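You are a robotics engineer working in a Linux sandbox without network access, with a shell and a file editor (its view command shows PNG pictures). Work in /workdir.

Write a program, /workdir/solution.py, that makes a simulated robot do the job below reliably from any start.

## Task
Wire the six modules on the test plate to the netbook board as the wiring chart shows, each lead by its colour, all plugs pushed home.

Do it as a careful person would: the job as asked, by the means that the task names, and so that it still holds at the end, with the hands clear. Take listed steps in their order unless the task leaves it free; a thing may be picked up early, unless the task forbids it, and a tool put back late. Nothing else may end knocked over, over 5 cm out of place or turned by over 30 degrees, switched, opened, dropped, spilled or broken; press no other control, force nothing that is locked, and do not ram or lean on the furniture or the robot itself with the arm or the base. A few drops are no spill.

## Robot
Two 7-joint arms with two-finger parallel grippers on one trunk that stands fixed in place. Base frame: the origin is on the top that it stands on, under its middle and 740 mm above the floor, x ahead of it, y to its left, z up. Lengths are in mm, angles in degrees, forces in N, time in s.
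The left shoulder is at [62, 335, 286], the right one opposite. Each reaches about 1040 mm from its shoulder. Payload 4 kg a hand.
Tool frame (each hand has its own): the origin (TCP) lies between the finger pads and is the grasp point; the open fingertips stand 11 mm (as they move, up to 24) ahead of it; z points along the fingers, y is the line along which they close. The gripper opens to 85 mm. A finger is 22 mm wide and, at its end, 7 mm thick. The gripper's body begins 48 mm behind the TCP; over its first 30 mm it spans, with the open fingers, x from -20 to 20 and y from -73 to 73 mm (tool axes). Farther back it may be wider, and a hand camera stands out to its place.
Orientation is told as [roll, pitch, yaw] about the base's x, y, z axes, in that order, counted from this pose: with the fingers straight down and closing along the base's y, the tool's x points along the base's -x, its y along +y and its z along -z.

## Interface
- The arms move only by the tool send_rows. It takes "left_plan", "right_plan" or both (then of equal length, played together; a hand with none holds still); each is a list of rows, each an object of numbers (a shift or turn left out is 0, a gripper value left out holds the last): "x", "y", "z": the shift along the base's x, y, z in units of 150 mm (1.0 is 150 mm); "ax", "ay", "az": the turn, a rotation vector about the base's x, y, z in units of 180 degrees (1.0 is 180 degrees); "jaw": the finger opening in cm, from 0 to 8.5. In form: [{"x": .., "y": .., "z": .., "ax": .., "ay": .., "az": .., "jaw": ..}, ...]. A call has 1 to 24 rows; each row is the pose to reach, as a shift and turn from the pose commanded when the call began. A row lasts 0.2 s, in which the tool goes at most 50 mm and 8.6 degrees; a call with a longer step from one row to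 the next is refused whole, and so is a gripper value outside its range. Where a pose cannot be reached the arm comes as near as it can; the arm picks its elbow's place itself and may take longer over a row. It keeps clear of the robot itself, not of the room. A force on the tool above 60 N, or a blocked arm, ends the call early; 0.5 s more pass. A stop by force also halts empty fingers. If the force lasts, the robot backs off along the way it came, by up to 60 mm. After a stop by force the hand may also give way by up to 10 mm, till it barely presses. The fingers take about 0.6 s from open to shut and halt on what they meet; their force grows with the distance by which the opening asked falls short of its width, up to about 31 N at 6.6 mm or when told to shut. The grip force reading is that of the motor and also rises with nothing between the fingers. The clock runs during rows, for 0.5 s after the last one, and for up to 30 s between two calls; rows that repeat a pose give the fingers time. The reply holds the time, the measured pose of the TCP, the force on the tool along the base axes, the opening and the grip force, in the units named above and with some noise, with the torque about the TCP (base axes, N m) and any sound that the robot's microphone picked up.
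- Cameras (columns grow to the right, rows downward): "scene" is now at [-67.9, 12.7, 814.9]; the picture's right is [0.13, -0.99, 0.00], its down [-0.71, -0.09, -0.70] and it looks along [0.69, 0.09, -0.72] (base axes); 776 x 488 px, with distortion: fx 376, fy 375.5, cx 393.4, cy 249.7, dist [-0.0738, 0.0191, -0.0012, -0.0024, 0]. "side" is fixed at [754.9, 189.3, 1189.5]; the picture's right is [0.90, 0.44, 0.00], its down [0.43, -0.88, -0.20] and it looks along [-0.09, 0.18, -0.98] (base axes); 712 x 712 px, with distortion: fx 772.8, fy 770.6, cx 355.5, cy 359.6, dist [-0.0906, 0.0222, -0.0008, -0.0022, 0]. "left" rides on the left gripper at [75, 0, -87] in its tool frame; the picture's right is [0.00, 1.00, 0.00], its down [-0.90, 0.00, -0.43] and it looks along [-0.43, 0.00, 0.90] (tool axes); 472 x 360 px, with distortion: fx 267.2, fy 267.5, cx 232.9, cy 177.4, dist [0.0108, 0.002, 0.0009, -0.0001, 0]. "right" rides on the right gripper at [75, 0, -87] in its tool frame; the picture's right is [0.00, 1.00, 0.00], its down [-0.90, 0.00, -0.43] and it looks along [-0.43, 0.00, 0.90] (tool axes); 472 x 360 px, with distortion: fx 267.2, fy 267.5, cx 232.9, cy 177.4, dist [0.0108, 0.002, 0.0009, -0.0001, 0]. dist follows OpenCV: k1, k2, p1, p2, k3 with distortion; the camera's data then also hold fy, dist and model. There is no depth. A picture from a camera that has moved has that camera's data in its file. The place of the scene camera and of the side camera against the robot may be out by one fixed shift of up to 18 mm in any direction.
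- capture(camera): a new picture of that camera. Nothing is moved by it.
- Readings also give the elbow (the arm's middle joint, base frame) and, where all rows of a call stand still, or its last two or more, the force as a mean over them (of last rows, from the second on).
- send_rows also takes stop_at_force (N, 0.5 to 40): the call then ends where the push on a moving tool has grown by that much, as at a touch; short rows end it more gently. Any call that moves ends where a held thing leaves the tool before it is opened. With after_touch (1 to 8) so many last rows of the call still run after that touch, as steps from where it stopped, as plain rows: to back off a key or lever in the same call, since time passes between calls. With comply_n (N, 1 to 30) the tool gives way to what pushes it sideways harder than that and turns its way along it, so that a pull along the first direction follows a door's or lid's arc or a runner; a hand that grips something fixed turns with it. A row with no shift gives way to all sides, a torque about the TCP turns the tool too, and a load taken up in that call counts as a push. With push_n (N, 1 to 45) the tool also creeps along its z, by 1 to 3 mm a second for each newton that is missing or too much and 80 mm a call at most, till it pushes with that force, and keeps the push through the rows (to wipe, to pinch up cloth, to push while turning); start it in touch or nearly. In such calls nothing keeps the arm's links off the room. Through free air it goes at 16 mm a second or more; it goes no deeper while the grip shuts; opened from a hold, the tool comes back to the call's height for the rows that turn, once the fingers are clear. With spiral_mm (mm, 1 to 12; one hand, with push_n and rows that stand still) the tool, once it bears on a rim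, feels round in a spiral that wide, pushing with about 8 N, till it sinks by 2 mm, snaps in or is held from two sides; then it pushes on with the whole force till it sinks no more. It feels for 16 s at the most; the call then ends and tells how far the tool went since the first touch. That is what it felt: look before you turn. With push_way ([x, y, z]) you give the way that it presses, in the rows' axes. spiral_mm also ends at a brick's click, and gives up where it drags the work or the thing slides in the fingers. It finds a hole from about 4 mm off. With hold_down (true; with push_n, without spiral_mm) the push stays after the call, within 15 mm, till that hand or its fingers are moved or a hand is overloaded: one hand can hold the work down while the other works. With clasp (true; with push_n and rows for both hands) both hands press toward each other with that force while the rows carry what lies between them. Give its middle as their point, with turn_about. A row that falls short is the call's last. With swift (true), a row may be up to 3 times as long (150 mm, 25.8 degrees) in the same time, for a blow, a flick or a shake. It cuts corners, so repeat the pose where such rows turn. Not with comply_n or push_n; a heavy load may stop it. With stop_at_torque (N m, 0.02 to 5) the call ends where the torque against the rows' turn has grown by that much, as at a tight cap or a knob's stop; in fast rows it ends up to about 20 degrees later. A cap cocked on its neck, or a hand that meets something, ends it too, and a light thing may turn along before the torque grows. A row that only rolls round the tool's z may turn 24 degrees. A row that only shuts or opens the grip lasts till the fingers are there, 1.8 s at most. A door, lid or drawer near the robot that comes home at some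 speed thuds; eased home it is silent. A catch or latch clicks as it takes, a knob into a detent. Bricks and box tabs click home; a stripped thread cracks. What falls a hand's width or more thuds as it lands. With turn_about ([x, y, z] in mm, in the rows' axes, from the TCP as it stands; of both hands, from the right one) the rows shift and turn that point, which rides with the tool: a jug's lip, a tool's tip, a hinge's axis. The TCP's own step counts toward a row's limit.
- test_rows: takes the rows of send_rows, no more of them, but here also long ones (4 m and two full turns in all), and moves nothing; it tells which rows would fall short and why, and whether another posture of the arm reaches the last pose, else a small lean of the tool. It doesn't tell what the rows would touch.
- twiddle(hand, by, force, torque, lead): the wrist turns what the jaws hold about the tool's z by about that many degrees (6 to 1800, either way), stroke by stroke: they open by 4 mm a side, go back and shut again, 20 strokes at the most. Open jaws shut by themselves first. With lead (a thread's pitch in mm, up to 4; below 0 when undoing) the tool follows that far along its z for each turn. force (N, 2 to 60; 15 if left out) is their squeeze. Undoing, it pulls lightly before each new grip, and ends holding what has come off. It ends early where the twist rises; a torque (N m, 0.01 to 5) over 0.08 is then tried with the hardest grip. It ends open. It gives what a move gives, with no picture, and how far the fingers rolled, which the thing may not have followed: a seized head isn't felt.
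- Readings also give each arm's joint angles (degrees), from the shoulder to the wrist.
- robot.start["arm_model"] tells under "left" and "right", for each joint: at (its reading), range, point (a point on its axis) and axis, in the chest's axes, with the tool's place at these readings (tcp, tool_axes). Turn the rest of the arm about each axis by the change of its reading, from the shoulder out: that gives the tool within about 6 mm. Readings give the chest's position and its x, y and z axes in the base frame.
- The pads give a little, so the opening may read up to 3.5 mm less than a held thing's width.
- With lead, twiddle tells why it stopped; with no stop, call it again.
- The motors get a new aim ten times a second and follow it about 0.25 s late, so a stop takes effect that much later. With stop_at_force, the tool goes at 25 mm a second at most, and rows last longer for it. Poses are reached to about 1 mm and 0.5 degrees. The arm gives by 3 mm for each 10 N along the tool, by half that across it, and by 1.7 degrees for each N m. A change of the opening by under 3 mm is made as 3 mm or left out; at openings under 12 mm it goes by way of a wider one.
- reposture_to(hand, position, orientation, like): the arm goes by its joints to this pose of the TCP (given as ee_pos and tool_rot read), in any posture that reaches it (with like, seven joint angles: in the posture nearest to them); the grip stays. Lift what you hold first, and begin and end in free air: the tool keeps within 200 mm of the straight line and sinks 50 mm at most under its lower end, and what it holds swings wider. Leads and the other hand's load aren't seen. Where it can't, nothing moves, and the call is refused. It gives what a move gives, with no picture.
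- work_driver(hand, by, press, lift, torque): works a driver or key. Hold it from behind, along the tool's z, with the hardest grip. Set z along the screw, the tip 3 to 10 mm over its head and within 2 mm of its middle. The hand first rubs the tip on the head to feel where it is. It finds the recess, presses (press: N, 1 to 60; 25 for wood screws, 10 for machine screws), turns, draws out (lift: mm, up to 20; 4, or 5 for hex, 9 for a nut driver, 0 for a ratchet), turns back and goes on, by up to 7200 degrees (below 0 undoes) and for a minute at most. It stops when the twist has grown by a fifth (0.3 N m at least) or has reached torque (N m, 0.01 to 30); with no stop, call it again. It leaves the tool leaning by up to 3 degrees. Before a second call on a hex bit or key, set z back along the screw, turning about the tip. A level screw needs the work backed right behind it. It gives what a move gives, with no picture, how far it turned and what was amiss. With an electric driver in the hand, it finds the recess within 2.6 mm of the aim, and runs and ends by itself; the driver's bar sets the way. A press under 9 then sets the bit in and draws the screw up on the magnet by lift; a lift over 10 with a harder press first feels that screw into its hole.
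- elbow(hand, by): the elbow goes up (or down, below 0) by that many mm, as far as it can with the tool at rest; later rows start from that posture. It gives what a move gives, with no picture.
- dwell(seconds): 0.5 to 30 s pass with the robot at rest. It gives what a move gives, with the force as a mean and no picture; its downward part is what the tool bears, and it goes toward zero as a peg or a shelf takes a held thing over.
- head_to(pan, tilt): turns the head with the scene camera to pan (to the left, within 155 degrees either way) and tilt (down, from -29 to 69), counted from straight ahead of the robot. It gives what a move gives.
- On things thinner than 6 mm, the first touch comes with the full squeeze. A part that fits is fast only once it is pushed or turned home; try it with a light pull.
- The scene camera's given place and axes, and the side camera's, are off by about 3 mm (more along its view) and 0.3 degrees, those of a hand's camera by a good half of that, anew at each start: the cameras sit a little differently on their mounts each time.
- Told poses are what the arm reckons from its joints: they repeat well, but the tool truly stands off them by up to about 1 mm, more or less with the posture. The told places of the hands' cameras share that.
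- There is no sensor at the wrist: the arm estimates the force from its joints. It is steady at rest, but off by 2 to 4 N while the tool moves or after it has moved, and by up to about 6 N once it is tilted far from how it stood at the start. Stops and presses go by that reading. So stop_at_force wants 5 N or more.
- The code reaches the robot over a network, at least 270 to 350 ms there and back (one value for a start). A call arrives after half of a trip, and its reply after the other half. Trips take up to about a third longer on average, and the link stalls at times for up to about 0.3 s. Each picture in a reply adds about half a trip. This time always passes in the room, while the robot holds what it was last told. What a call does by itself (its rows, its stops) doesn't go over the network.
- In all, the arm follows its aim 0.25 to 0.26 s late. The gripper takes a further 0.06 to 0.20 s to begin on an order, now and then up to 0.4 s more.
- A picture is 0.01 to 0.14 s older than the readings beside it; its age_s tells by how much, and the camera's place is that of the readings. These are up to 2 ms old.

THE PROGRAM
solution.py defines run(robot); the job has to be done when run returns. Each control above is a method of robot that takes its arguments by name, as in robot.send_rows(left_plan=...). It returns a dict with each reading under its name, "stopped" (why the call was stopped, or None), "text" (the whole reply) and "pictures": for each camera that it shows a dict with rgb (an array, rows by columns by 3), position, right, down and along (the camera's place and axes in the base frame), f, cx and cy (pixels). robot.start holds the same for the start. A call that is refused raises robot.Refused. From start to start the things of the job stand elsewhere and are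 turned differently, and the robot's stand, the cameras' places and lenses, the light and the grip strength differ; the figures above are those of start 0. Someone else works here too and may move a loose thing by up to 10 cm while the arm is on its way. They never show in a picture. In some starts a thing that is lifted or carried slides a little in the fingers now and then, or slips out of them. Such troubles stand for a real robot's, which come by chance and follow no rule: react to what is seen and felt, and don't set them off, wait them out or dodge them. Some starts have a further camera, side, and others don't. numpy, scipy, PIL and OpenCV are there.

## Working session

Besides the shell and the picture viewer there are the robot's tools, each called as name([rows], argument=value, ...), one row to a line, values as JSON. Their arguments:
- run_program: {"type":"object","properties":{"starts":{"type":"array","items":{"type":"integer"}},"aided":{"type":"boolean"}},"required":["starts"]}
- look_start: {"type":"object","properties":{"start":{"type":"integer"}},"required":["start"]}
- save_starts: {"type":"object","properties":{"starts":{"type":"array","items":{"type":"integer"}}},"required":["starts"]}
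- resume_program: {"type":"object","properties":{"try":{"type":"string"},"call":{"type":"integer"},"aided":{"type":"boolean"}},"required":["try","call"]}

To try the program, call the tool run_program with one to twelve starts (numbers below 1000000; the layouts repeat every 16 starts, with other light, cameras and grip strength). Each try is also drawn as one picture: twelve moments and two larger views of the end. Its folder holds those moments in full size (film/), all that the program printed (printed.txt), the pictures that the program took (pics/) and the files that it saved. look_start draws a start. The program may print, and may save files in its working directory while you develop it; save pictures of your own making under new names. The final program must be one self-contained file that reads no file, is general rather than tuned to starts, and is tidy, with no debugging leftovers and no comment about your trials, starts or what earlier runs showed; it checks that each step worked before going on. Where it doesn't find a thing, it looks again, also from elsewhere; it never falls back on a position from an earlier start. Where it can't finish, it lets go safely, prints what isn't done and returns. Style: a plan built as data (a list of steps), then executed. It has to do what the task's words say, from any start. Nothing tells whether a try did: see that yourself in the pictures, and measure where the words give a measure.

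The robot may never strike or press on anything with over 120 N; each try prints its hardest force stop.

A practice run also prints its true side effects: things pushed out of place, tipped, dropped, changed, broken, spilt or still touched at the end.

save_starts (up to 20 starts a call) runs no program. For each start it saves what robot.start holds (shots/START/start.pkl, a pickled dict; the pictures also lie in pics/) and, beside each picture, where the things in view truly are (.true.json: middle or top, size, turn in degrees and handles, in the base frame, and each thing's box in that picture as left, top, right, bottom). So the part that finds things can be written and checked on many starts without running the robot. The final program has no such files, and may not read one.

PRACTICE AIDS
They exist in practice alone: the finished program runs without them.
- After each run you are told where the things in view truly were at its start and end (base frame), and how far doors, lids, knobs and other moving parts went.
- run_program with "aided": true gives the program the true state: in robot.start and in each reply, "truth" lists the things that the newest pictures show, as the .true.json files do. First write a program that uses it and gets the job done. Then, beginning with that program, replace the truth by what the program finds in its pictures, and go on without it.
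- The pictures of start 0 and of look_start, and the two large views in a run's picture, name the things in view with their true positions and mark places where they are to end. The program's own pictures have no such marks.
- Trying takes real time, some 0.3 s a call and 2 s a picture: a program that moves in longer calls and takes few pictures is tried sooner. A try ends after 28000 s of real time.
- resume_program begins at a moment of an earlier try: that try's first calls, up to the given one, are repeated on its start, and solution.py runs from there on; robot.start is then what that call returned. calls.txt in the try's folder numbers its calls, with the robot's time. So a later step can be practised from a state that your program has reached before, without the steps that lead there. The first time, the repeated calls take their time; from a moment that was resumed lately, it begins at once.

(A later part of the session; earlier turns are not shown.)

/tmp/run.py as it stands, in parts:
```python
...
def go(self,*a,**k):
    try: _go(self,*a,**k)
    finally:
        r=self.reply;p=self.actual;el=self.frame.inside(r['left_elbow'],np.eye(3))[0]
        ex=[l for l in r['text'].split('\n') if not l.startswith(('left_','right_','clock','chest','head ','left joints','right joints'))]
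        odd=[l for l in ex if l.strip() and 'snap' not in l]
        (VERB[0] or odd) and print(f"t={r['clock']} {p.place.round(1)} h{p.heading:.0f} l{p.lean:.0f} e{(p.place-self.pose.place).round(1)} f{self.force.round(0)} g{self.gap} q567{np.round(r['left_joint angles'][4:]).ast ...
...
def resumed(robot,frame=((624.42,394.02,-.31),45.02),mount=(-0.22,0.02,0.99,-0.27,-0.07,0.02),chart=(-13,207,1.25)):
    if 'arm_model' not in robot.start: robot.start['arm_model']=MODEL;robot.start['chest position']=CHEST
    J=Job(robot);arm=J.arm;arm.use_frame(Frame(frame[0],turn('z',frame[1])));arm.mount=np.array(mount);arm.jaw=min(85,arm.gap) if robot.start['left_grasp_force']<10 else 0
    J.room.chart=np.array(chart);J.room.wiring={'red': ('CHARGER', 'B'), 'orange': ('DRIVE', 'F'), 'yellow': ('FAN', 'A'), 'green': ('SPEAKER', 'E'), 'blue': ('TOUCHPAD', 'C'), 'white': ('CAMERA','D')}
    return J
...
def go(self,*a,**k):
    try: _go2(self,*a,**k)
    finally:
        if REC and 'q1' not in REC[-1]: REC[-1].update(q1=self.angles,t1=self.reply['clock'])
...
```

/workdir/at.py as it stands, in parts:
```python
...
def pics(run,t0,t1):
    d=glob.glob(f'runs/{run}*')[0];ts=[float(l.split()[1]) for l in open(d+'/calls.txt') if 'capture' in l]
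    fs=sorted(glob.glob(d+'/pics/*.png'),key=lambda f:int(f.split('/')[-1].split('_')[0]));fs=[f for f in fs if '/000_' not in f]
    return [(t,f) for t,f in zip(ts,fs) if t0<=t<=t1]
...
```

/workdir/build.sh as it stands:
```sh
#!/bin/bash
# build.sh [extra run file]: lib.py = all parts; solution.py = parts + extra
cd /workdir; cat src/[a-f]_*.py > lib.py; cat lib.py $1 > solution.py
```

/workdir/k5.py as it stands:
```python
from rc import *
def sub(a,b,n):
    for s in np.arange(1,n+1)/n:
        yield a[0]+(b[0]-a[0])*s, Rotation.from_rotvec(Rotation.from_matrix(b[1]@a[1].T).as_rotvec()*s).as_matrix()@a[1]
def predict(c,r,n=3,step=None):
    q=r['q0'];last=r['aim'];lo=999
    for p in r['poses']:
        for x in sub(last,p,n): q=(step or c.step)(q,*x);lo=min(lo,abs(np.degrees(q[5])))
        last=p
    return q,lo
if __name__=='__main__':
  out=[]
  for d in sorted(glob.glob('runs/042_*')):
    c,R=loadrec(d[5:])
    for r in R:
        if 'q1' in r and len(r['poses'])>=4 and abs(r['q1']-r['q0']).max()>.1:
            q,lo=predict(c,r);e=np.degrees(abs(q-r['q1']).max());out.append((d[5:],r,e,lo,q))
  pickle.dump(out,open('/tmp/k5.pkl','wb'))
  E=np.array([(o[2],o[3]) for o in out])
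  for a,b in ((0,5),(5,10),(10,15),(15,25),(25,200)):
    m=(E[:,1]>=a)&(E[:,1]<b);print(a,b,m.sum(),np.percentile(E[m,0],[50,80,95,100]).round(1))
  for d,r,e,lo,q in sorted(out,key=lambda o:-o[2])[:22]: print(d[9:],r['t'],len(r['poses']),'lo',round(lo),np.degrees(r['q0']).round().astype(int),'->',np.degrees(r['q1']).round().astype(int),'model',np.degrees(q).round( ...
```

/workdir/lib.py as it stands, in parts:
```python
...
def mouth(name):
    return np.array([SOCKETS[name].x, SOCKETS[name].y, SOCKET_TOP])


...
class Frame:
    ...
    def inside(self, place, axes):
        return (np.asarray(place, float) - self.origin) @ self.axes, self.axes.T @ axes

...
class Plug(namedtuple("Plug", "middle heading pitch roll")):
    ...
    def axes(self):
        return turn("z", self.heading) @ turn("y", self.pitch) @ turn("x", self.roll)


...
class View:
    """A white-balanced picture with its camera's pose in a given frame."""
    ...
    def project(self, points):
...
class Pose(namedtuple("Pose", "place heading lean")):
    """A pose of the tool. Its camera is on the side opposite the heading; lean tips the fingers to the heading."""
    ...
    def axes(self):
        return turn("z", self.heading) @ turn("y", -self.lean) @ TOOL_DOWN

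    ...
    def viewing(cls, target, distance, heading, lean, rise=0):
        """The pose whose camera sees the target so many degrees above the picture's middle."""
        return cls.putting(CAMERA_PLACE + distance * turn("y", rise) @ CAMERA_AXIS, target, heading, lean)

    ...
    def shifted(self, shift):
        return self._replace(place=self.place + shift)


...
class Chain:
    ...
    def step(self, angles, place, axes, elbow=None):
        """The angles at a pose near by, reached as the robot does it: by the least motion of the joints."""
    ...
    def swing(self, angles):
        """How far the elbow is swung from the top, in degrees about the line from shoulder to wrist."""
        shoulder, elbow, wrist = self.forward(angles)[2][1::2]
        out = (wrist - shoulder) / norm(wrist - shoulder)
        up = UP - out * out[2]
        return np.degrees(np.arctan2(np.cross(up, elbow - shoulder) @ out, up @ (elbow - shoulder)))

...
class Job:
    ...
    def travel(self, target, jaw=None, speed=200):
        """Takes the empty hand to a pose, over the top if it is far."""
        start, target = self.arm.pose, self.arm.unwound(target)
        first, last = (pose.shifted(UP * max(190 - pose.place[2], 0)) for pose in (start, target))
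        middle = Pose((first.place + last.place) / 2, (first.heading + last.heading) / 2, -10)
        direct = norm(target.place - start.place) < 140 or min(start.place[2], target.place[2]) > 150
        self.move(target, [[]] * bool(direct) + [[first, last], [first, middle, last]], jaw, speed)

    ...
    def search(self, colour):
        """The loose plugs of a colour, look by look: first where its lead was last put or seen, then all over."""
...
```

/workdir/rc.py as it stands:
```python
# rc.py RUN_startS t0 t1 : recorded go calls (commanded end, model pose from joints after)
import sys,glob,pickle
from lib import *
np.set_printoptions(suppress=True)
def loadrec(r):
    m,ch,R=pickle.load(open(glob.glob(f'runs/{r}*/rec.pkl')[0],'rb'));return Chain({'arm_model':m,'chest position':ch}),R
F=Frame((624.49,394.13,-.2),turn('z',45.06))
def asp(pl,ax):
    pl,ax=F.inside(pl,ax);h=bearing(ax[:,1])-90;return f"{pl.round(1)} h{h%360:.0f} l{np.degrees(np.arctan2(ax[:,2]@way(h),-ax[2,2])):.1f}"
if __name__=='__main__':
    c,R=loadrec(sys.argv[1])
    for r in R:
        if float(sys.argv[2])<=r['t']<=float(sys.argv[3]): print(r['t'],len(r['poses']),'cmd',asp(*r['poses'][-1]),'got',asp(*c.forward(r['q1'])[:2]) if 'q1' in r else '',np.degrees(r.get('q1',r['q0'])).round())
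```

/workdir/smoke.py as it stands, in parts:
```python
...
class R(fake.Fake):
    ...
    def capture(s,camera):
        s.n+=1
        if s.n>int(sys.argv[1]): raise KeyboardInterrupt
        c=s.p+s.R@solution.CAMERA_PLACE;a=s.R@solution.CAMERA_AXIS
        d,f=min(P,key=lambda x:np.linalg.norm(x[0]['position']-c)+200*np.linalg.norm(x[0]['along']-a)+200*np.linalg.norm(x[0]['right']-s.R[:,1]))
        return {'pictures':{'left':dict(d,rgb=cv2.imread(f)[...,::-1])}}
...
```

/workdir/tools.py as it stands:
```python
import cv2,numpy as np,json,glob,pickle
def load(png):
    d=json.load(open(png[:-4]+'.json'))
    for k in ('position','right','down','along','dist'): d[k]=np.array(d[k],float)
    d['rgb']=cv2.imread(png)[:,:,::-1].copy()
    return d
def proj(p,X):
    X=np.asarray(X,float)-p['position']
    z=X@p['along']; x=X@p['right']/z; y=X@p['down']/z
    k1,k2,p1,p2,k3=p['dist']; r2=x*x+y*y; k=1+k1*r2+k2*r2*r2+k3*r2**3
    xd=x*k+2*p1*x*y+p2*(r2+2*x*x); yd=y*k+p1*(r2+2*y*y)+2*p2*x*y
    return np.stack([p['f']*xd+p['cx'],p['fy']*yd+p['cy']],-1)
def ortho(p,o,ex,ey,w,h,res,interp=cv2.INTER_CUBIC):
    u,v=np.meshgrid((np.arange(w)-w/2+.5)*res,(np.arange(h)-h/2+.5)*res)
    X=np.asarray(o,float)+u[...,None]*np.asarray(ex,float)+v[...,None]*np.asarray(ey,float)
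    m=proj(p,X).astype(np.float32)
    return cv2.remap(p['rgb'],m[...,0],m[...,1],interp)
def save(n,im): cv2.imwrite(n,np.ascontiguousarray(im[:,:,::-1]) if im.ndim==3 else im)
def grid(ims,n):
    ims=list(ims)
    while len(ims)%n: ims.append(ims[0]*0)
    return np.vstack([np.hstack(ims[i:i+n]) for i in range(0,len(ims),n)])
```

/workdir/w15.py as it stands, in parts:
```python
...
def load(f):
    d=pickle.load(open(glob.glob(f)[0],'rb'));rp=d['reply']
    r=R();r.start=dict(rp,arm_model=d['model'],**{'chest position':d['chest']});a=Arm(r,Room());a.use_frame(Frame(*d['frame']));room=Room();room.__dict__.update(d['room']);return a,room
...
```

```bash
cd /workdir && cat > k6.py <<'E'
from k5 import *
out=pickle.load(open('/tmp/k5.pkl','rb'));C={d:loadrec(d)[0] for d in {o[0] for o in out}}
rows=[]
for d,r,e,lo,q in out:
    c=C[d];q=r['q0'];last=r['aim'];rate=np.zeros(7)
    for p in r['poses']:
        q0=q
        for x in sub(last,p,2): q=c.step(q,*x)
        rate=np.maximum(rate,np.degrees(abs(q-q0)));last=p
    rows.append((e,rate.max(),rate.argmax(),len(r['poses']),r['t1']-r['t']-.2*len(r['poses']),c.swing(r['q1'])-c.swing(q)))
rows=np.array(rows);pickle.dump(rows,open('/tmp/k6.pkl','wb'))
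for a,b in ((0,2),(2,4),(4,6),(6,8),(8,9),(9,10),(10,11),(11,12),(12,14),(14,18),(18,25),(25,200)):
    m=(rows[:,1]>=a)&(rows[:,1]<b)
    if m.any(): print(a,b,m.sum(),np.percentile(rows[m,0],[20,50,80,95,100]).round(1),np.bincount(rows[m,2].astype(int),minlength=7),'extra t',np.percentile(rows[m,4],[10,50]).round(1))
E
OMP_NUM_THREADS=1 python3 k6.py
```

```text
0 2 166 [0.3 0.5 0.8 1.1 3.6] [ 3 47  0  9 19 64 24] extra t [0.8 0.9]
2 4 287 [0.3 0.5 0.8 1.4 2.2] [  3  43   3 123  27  52  36] extra t [0.8 0.9]
4 6 211 [0.3 0.5 1.  1.6 9.3] [12 13  0 43 19 47 77] extra t [0.8 1.2]
6 8 518 [ 0.3  0.6  1.   1.6 14.3] [ 35   3   3 112  20  50 295] extra t [0.9 1.1]
8 9 281 [ 0.3  0.6  1.1  1.6 46. ] [  7   1   0  54   3  18 198] extra t [0.9 1.6]
9 10 123 [0.3 0.6 1.1 1.8 2.9] [ 4  1  1 29  4 14 70] extra t [0.9 1.3]
10 11 67 [0.4 0.6 1.2 2.  2.5] [ 0  0  2 20  7 11 27] extra t [0.9 2.1]
11 12 75 [ 0.7  1.6  4.8  9.8 13.2] [ 4  0  1 11  6  5 48] extra t [0.9 1.6]
12 14 104 [ 0.9  3.7 12.7 19.3 22.8] [17  0  1 15 12  4 55] extra t [0.9 1.2]
14 18 44 [ 0.9  2.2 11.8 22.1 99.9] [ 8  0  1  5 10  5 15] extra t [1.  1.2]
18 25 22 [ 0.9  3.4  6.4 12.5 12.7] [1 0 2 0 9 1 9] extra t [1.2 1.5]
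25 200 18 [ 2.3  4.2 73.5 80.4 92.7] [0 0 4 0 9 0 5] extra t [1.4 2. ]
```

```bash
cd /workdir; head -8 runs/042_start539/log.txt | cut -c1-200; awk '$2>826 && $2<846' runs/042_start539/calls.txt | tr '\n' ';'; ls runs/042_start539/pics | head -5
cat > e10.py <<'E'
def main(robot):
    J=resumed(robot,frame=(FR,45.03),chart=(0,290,0));arm=J.arm;arm.jaw=0;J.room.chart=None
    def tr(tag,cams=('left',)):
        for cam in cams:
            try: d=robot.capture(camera=cam)
            except robot.Refused: continue
            for t in d.get('truth',[]):
                c=arm.frame.inside(t['centre'],np.eye(3))[0]
                if t['name']=='green plug' and c[0]>-60: print('TR',tag,cam,c.round(1),'tilt',t['tilt'],'yaw',t['yaw'],{k:v for k,v in t.items() if k not in('centre','name','tilt','yaw','box')})
    tr('stuck',('left','scene','side'))
    arm.go(arm.pose,slack=40,rest=2);tr('unloaded')
    arm.go(jaw=25,rest=3);tr('open')
    p=arm.pose;arm.go(p.shifted(-90*p.axes[:,2]),speed=70,jaw=60);tr('back')
    for h,l in ((0,20),(90,20),(180,15),(270,25)):
        J.travel(Pose.viewing(mouth('E'),170,h,l,5),jaw=85);tr(f'view{h}')
E
grep FRAME runs/042_start539/log.txt
```

```text
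== find the plate 0.0
== read the chart 6.3
== measure the sockets 21.2
[ 64.  202.   -4.5]
FRAME [624.87 393.9   -0.38] [-0.01  0.03 45.12] [-0.65  1.47  2.91 -0.19  0.04  0.15]
== look the bench over 47.0
== wire the blue lead 57.3
   fit 2 blue [ 209.9 -117.     5.5] [-88.6   6.    4.1] 0.048
377 827.1 s send_rows;378 828.4 s send_rows;379 829.6 s send_rows;380 830.9 s send_rows;381 832.1 s send_rows;382 833.4 s send_rows;383 834.6 s send_rows;384 836.5 s send_rows;385 838.1 s send_rows;386 840.0 s send_rows;387 841.6 s send_rows;388 843.5 s send_rows;389 845.0 s send_rows;000_left.json
000_left.png
000_right.json
000_right.png
000_scene.json
FRAME [624.87 393.9   -0.38] [-0.01  0.03 45.12] [-0.65  1.47  2.91 -0.19  0.04  0.15]
```

```bash
cd /workdir && sed -i 's/frame=(FR,45.03),chart=(0,290,0));arm=J.arm;arm.jaw=0;J.room.chart=None/frame=((624.87,393.9,-.38),45.12),chart=(64,202,-4.5));arm=J.arm;arm.jaw=0;J.room.seated=set("C D F CAMERA TOUCHPAD DRIVE SPEAKER E".split())/' e10.py; cat dev.py e10.py > /tmp/run.py; ./build.sh /tmp/run.py; python3 -c "import solution"; pgrep -af sim.py
```

```text
(no output)
```

resume_program(try="042_start539", call=383, aided=true)

```text
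start 539: the program ran to its end; ended at 844 s after 8 calls; force stops 0; side effects: none; picture: runs/043_start539/film.png
truly, at the start (base frame, mm): white lead middle [821.0, 557.0, 2.0]; white plug middle [913.0, 463.0, 5.0], turned 45.0 degrees; white plug middle [729.0, 651.0, 5.0], turned 45.0 degrees; green lead middle [388.0, 273.0, 2.0]; green plug middle [463.0, 162.0, 6.0], turned 34.0 degrees; green plug middle [312.0, 384.0, 6.0], turned 34.0 degrees; blue lead middle [766.0, 550.0, 2.0]; blue plug middle [859.0, 457.0, 5.0], turned 45.0 degrees; blue plug middle [673.0, 642.0, 5.0], turned 45.0 degrees; yellow lead middle [454.0, 289.0, 2.0]; yellow plug middle [546.0, 195.0, 6.0], turned 45.0 degrees; yellow plug middle [361.0, 382.0, 6.0], turned 44.0 degrees; orange lead middle [460.0, 209.0, 2.0]; orange plug middle [543.0, 106.0, 5.0], turned 39.0 degrees; orange plug middle [377.0, 310.0, 5.0], turned 39.0 degrees; red lead middle [827.0, 600.0, 2.0]
truly, at the end (base frame, mm): white lead middle [582.0, 375.0, 77.0]; white plug middle [647.0, 417.0, 38.0], turned -136.0 degrees; white plug middle [503.0, 374.0, 38.0], turned 45.0 degrees; green lead middle [616.0, 325.0, 58.0]; green plug middle [643.0, 330.0, 37.0], turned 16.0 degrees; green plug middle [554.0, 323.0, 36.0], turned 1.0 degrees; blue lead middle [596.0, 304.0, 57.0]; blue plug middle [602.0, 371.0, 38.0], turned 46.0 degrees; blue plug middle [604.0, 272.0, 38.0], turned 45.0 degrees; yellow lead middle [454.0, 289.0, 2.0]; yellow plug middle [546.0, 195.0, 6.0], turned 45.0 degrees; yellow plug middle [361.0, 382.0, 6.0], turned 44.0 degrees; orange lead middle [702.0, 406.0, 54.0]; orange plug middle [695.0, 465.0, 38.0], turned -136.0 degrees; orange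 plug middle [688.0, 376.0, 38.0], turned 45.0 degrees; red lead middle [827.0, 600.0, 2.0]
Trouble('the arm fell short') halt < go < go < main < run
```

```bash
cd /workdir && cat runs/043_start539/log.txt | cut -c1-260 | head -20; ls runs/043_start539/pics; python3 - <<'E'
import cv2,glob
fs=sorted(glob.glob('runs/043_start539/pics/*left.png'))
im=[cv2.resize(cv2.imread(f)[130:330,130:340],None,fx=3,fy=3,interpolation=cv2.INTER_CUBIC) for f in fs[-3:]]
cv2.imwrite('v/a.png',cv2.hconcat(im))
E
```

```text
TR stuck left [-32.5 -57.9  37.4] tilt 1 yaw 16.0 {'size': [11.0, 11.0, 40.0], 'foot_top_z': [17.0, 57.0]}
TR stuck scene [-32.5 -57.9  37.4] tilt 1 yaw 16.0 {'size': [11.0, 11.0, 40.0], 'foot_top_z': [17.0, 57.0]}
TR stuck side [-32.5 -57.9  37.4] tilt 1 yaw 16.0 {'size': [11.0, 11.0, 40.0], 'foot_top_z': [17.0, 57.0]}
t=837.9 [-43.1 -76.4  57.5] h60 l51 e[ 0.4 -0.1 -0.1] f[-2.  2. 41.] g10.8 q567[17 96 57] sw24 
TR unloaded left [-32.5 -57.9  37.4] tilt 1 yaw 16.0 {'size': [11.0, 11.0, 40.0], 'foot_top_z': [17.0, 57.0]}
t=841.2 [-43.2 -76.5  58. ] h60 l51 e[ 0.4 -0.2  0.4] f[2. 1. 2.] g24.8 q567[17 96 57] sw24 
TR open left [-32.5 -57.9  37.4] tilt 0 yaw 16.0 {'size': [11.0, 11.0, 40.0], 'foot_top_z': [17.0, 57.0]}
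t=844.3 [ -77.7 -128.7   84.4] h60 l50 e[0. 0. 0.] f[ 0. -1. -0.] g59.9 q567[ 14 118  62] sw10  left hand out of reach, approached as far as the arm can: row 7 (row 7: joint 6 at its end (1 is at the shoulder); short by 7.0 mm and 0.0 degrees)
Traceback (most recent call last):
  File "solution.py", line 1908, in run
    try: main(robot);res='END '+(str(len(JOB[0].room.seated)) if JOB[0] else '')+' '+' | '.join(TROUBLES)
         ~~~~^^^^^^^
  File "solution.py", line 1950, in main
    p=arm.pose;arm.go(p.shifted(-90*p.axes[:,2]),speed=70,jaw=60);tr('back')
               ~~~~~~^^^^^^^^^^^^^^^^^^^^^^^^^^^^^^^^^^^^^^^^^^^^
  File "solution.py", line 1839, in go
    try: _go(self,*a,**k)
         ~~~^^^^^^^^^^^^^
  File "solution.py", line 767, in go
    self.halt(stopped or "the arm fell short")
432_left.json
432_left.png
433_scene.json
433_scene.png
434_side.json
434_side.png
436_left.json
436_left.png
438_left.json
438_left.png
```

View /workdir/v/a.png

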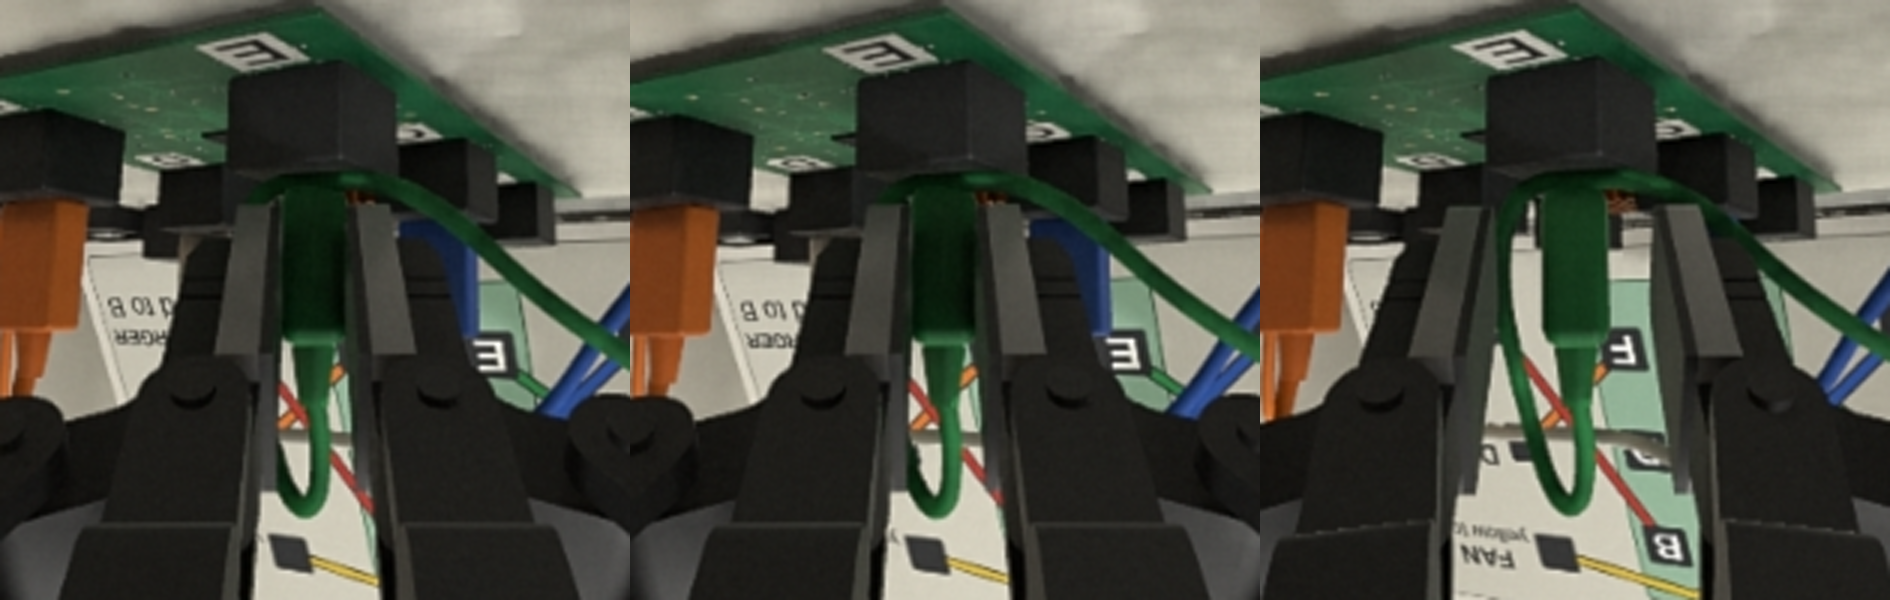

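```bash
cd /workdir; cat > endv.py <<'E'
# endv.py cols scale cx,cy,half views RUN... : zoom of the last inspection views round a place
import sys,json
from rc import *
from tools import grid
def views(run,n=4):
    d=glob.glob(f'runs/{run}*')[0];fs=sorted(glob.glob(d+'/pics/*_left.png'),key=lambda f:int(f.split('/')[-1].split('_')[0]))[-n:]
    return [(View(dict(json.load(open(f[:-3]+'json')),rgb=cv2.imread(f)[...,::-1]),F),f) for f in fs]
if __name__=='__main__':
    n,sc=int(sys.argv[1]),float(sys.argv[2]);x,y,h=map(int,sys.argv[3].split(','));ims=[]
    for run in sys.argv[5:]:
        V=views(run)
        for k in map(int,sys.argv[4]):
            v,f=V[k];u,w=v.project([x,y,50]).astype(int);im=cv2.copyMakeBorder(cv2.imread(f),200,200,200,200,0)[w+200-h:w+200+h,u+200-h:u+200+h]
            im=cv2.resize(im,None,fx=sc,fy=sc,interpolation=cv2.INTER_CUBIC);cv2.putText(im,run[-3:],(4,14),0,.5,(255,0,255),2);ims.append(im)
    cv2.imwrite('v/a.png',grid(ims,n))
E
python3 endv.py 4 2.5 -60,-35,65 02 041_start524 041_start526 041_start532 042_start545 042_start540 042_start536
```

```text
(no output)
```

View /workdir/v/a.png

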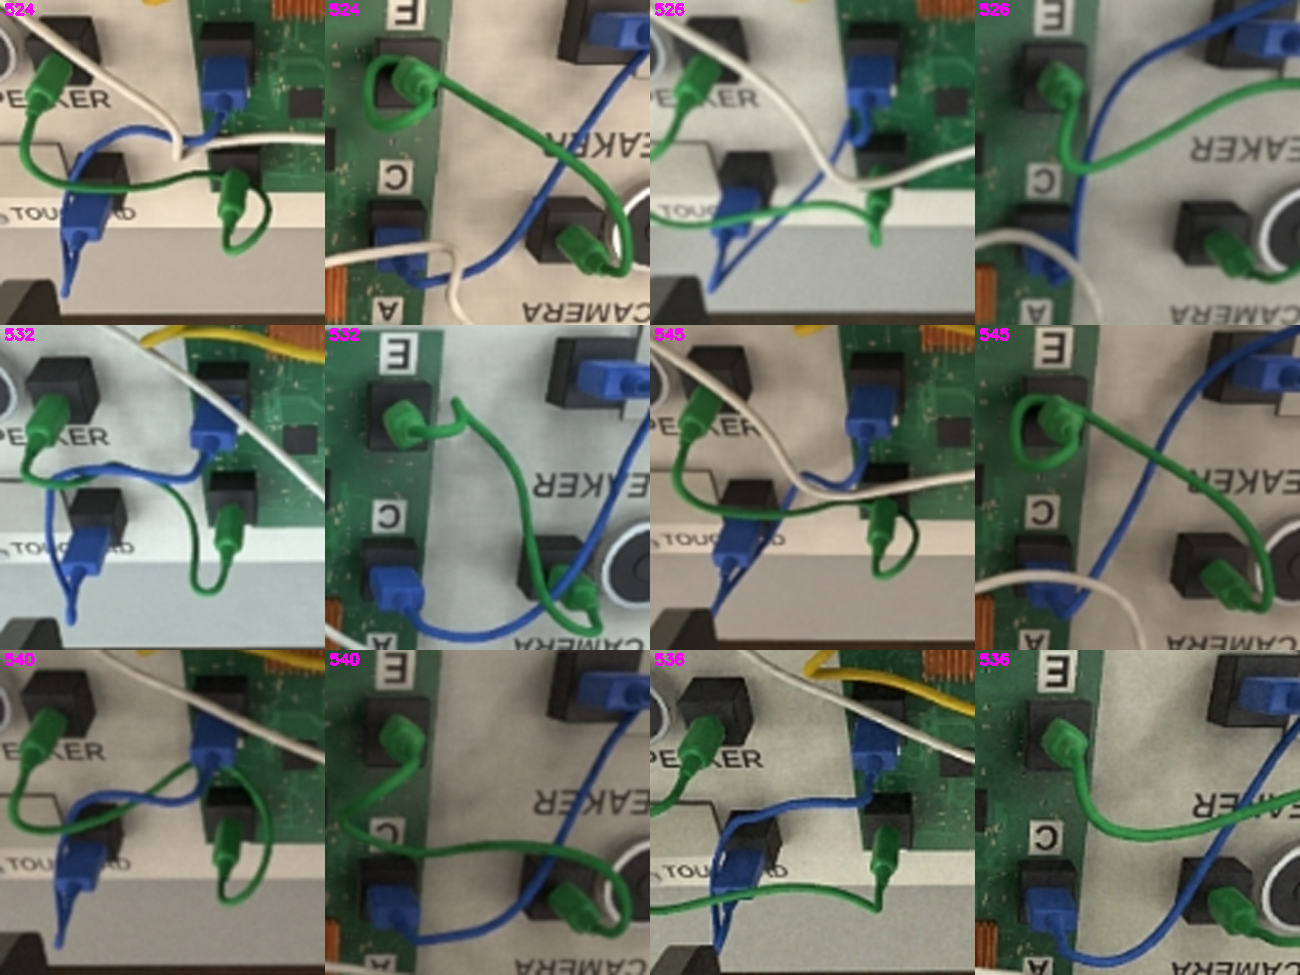

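```bash
cd /workdir && python3 endv.py 4 1.45 0,0,135 2 041_start52{4,5,6,7,8,9} 041_start53{0,1,2,3,4,5}; python3 - <<'E'
import glob,re
for f in sorted(glob.glob('runs/04[12]_*/log.txt')):
    o=[];n={}
    for l in open(f):
        if 'grip at' in l: g=re.search(r'\[\s*(-?\d+)\.\s+(-?\d+)\..*h (-?\d+) slant (\d+)',l).groups()
        elif 'insert Entry' in l: m=re.search(r"'(\w+)', heading=(\d+)",l).groups();o.append((g,m))
    col={'C':'b','TOUCHPAD':'b','D':'w','CAMERA':'w','F':'o','DRIVE':'o','E':'g','SPEAKER':'g','A':'y','FAN':'y','B':'r','CHARGER':'r'}
    last={}
    for g,m in o: last.setdefault(col[m[0]],[]).append((g,m))
    print(f[14:17],' '.join(f"{c}:{v[-2][1][0][:2]}{v[-2][1][1]}>h{v[-1][0][2]}>{v[-1][1][1]}".ljust(19) for c in 'bwogry' for v in [last[c]]))
E
```

```text
524 b:C90>h234>270      w:D270>h168>270     o:DR270>h147>270    g:SP225>h8>60       r:CH30>h211>225     y:FA300>h209>240   
525 b:C90>h224>270      w:D270>h143>270     o:DR270>h146>270    g:SP225>h8>60       r:CH30>h214>225     y:FA300>h207>240   
526 b:C270>h146>270     w:D270>h145>270     o:DR270>h147>270    g:SP210>h36>60      r:CH30>h204>240     y:FA300>h207>240   
527 b:C270>h139>270     w:D270>h153>180     o:DR270>h149>270    g:SP240>h27>60      r:CH30>h206>225     y:FA300>h206>240   
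528 b:C90>h237>270      w:CA90>h307>270     o:DR270>h122>270    g:SP240>h48>60      r:CH30>h211>225     y:FA315>h216>240   
529 b:C270>h148>270     w:D270>h151>180     o:DR270>h146>270    g:SP225>h8>60       r:CH30>h207>225     y:FA300>h208>240   
530 b:C90>h239>270      w:CA90>h308>270     o:DR270>h152>270    g:SP225>h6>60       r:CH30>h212>225     y:FA300>h206>240   
531 b:C90>h224>270      w:D270>h32>270      o:DR270>h161>0      g:SP225>h59>60      r:CH30>h205>225     y:FA300>h207>240   
532 b:C90>h246>270      w:CA90>h311>270     o:DR270>h155>270    g:E210>h36>0        r:CH30>h208>225     y:FA300>h205>240   
533 b:C270>h147>270     w:D270>h145>180     o:DR270>h148>270    g:E210>h36>0        r:CH30>h212>225     y:FA300>h207>240   
534 b:C90>h248>270      w:D270>h137>270     o:DR270>h150>270    g:SP225>h8>60       r:CH30>h212>225     y:FA300>h207>240   
535 b:C270>h154>270     w:D270>h40>270      o:DR270>h147>270    g:SP195>h43>60      r:CH30>h210>225     y:FA300>h210>240   
536 b:C90>h233>270      w:D270>h151>180     o:DR270>h150>270    g:SP195>h44>60      r:CH30>h204>225     y:FA315>h202>240   
537 b:C90>h226>270      w:D270>h140>270     o:DR270>h150>270    g:SP195>h41>60      r:CH30>h214>225     y:FA300>h206>240   
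538 b:C270>h148>270     w:D270>h169>270     o:DR270>h150>270    g:SP225>h17>60      r:CH30>h205>225     y:FA300>h207>240   
539 b:C90>h212>270      w:D270>h139>270     o:DR270>h148>270    g:SP225>h12>60      r:CH0>h201>210      y:FA300>h208>240   
540 b:C90>h233>270      w:D270>h153>180     o:DR270>h150>270    g:SP225>h7>60       r:CH30>h212>225     y:FA300>h207>240   
541 b:C90>h224>270      w:D270>h170>180     o:DR270>h147>270    g:SP225>h4>60       r:CH30>h212>225     y:FA300>h208>240   
542 b:C270>h225>270     w:D270>h44>270      o:DR270>h149>270    g:SP210>h36>60      r:CH30>h206>225     y:FA300>h206>240   
543 b:C270>h138>270     w:D270>h136>270     o:DR270>h147>270    g:SP225>h59>60      r:CH30>h211>225     y:FA300>h207>240   
544 b:C90>h233>270      w:CA90>h320>270     o:DR270>h141>270    g:E210>h36>0        r:CH30>h214>225     y:FA315>h216>240   
545 b:C270>h146>270     w:D270>h155>270     o:DR270>h160>270    g:SP225>h9>60       r:CH30>h213>225     y:FA315>h209>240   
546 b:C90>h148>270      w:CA90>h312>270     o:DR270>h149>270    g:SP225>h6>60       r:CH30>h217>225     y:FA300>h206>240   
547 b:C90>h230>270      w:D270>h36>270      o:DR270>h147>270    g:SP240>h25>60      r:CH30>h215>225     y:FA300>h207>240   
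```

View /workdir/v/a.png

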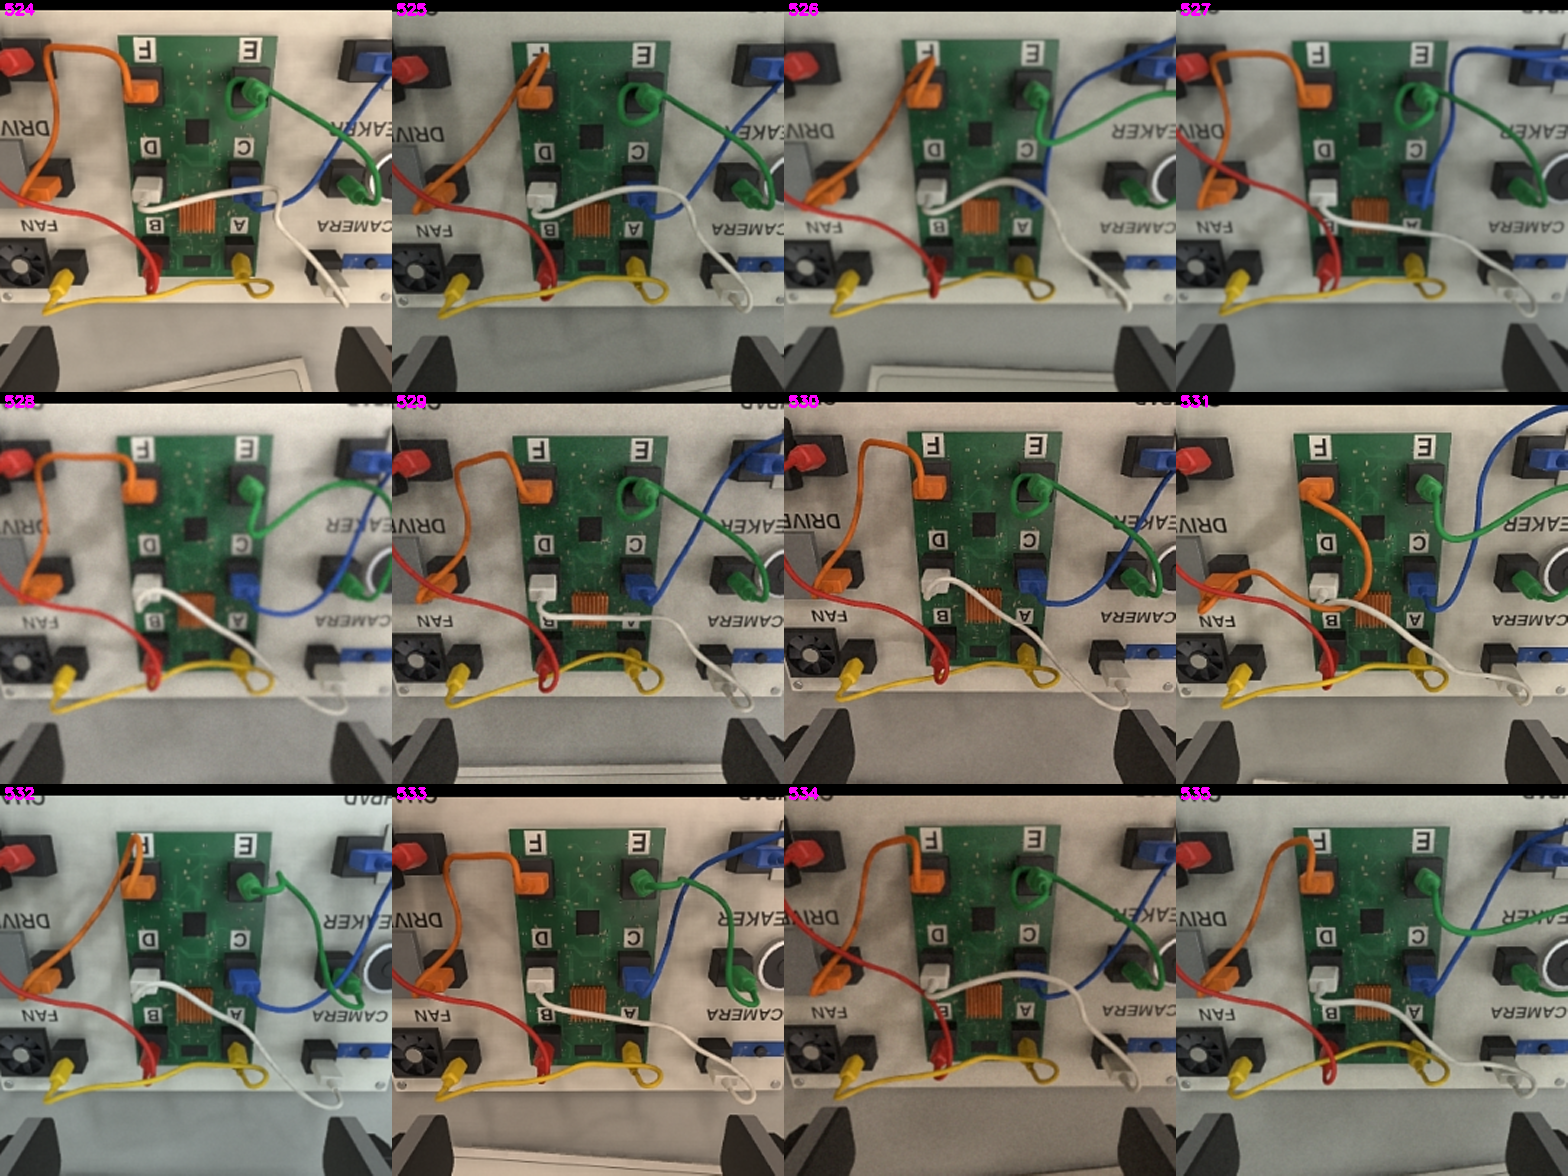

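```bash
cd /workdir && ls && wc -l src/*.py && cat build.sh
```

```text
at.py
bare.pkl
bare2.py
bare_ds.py
base0.py
build.sh
charts.py
clean_039.py
clean_now.py
dbg.py
dev.py
ds.py
ds_030.pkl
e1.py
e10.py
e2.py
e3.py
e4.py
e5.py
e6.py
e7.py
e8.py
e9.py
ed.py
endv.py
exp0.py
fake.py
fi.py
k1.py
k2.py
k3.py
k4.py
k5.py
k6.py
kin0.py
layouts.pkl
lg.sh
lib.py
lint.py
ly.py
ly2.py
ly3.py
m1.py
m2.py
m3.py
m4.py
m5.py
off.py
ord.py
pics
rc.py
rp.py
runs
sd.py
sh.py
shots
sim.py
smoke.py
solution.py
src
src_030
src_031
src_035
src_036
src_037
src_038
src_039
src_041
start0
t1.py
t2.py
tb.py
tools.py
tr.py
trouble_293.pkl
trouble_303.pkl
v
w1.py
w10.py
w11.py
w12.py
w13.py
w14.py
w15.py
w16.py
w17.py
w18.py
w2.py
w3.py
w4.py
w5.py
w6.py
w7.py
w8.py
w9.py
why.py
why2.py
x.py
z.py
  121 src/a_base.py
  341 src/b_see.py
  566 src/c_arm.py
  217 src/d_job.py
  518 src/e_job.py
   68 src/f_run.py
 1831 total
#!/bin/bash
# build.sh [extra run file]: lib.py = all parts; solution.py = parts + extra
cd /workdir; cat src/[a-f]_*.py > lib.py; cat lib.py $1 > solution.py
```

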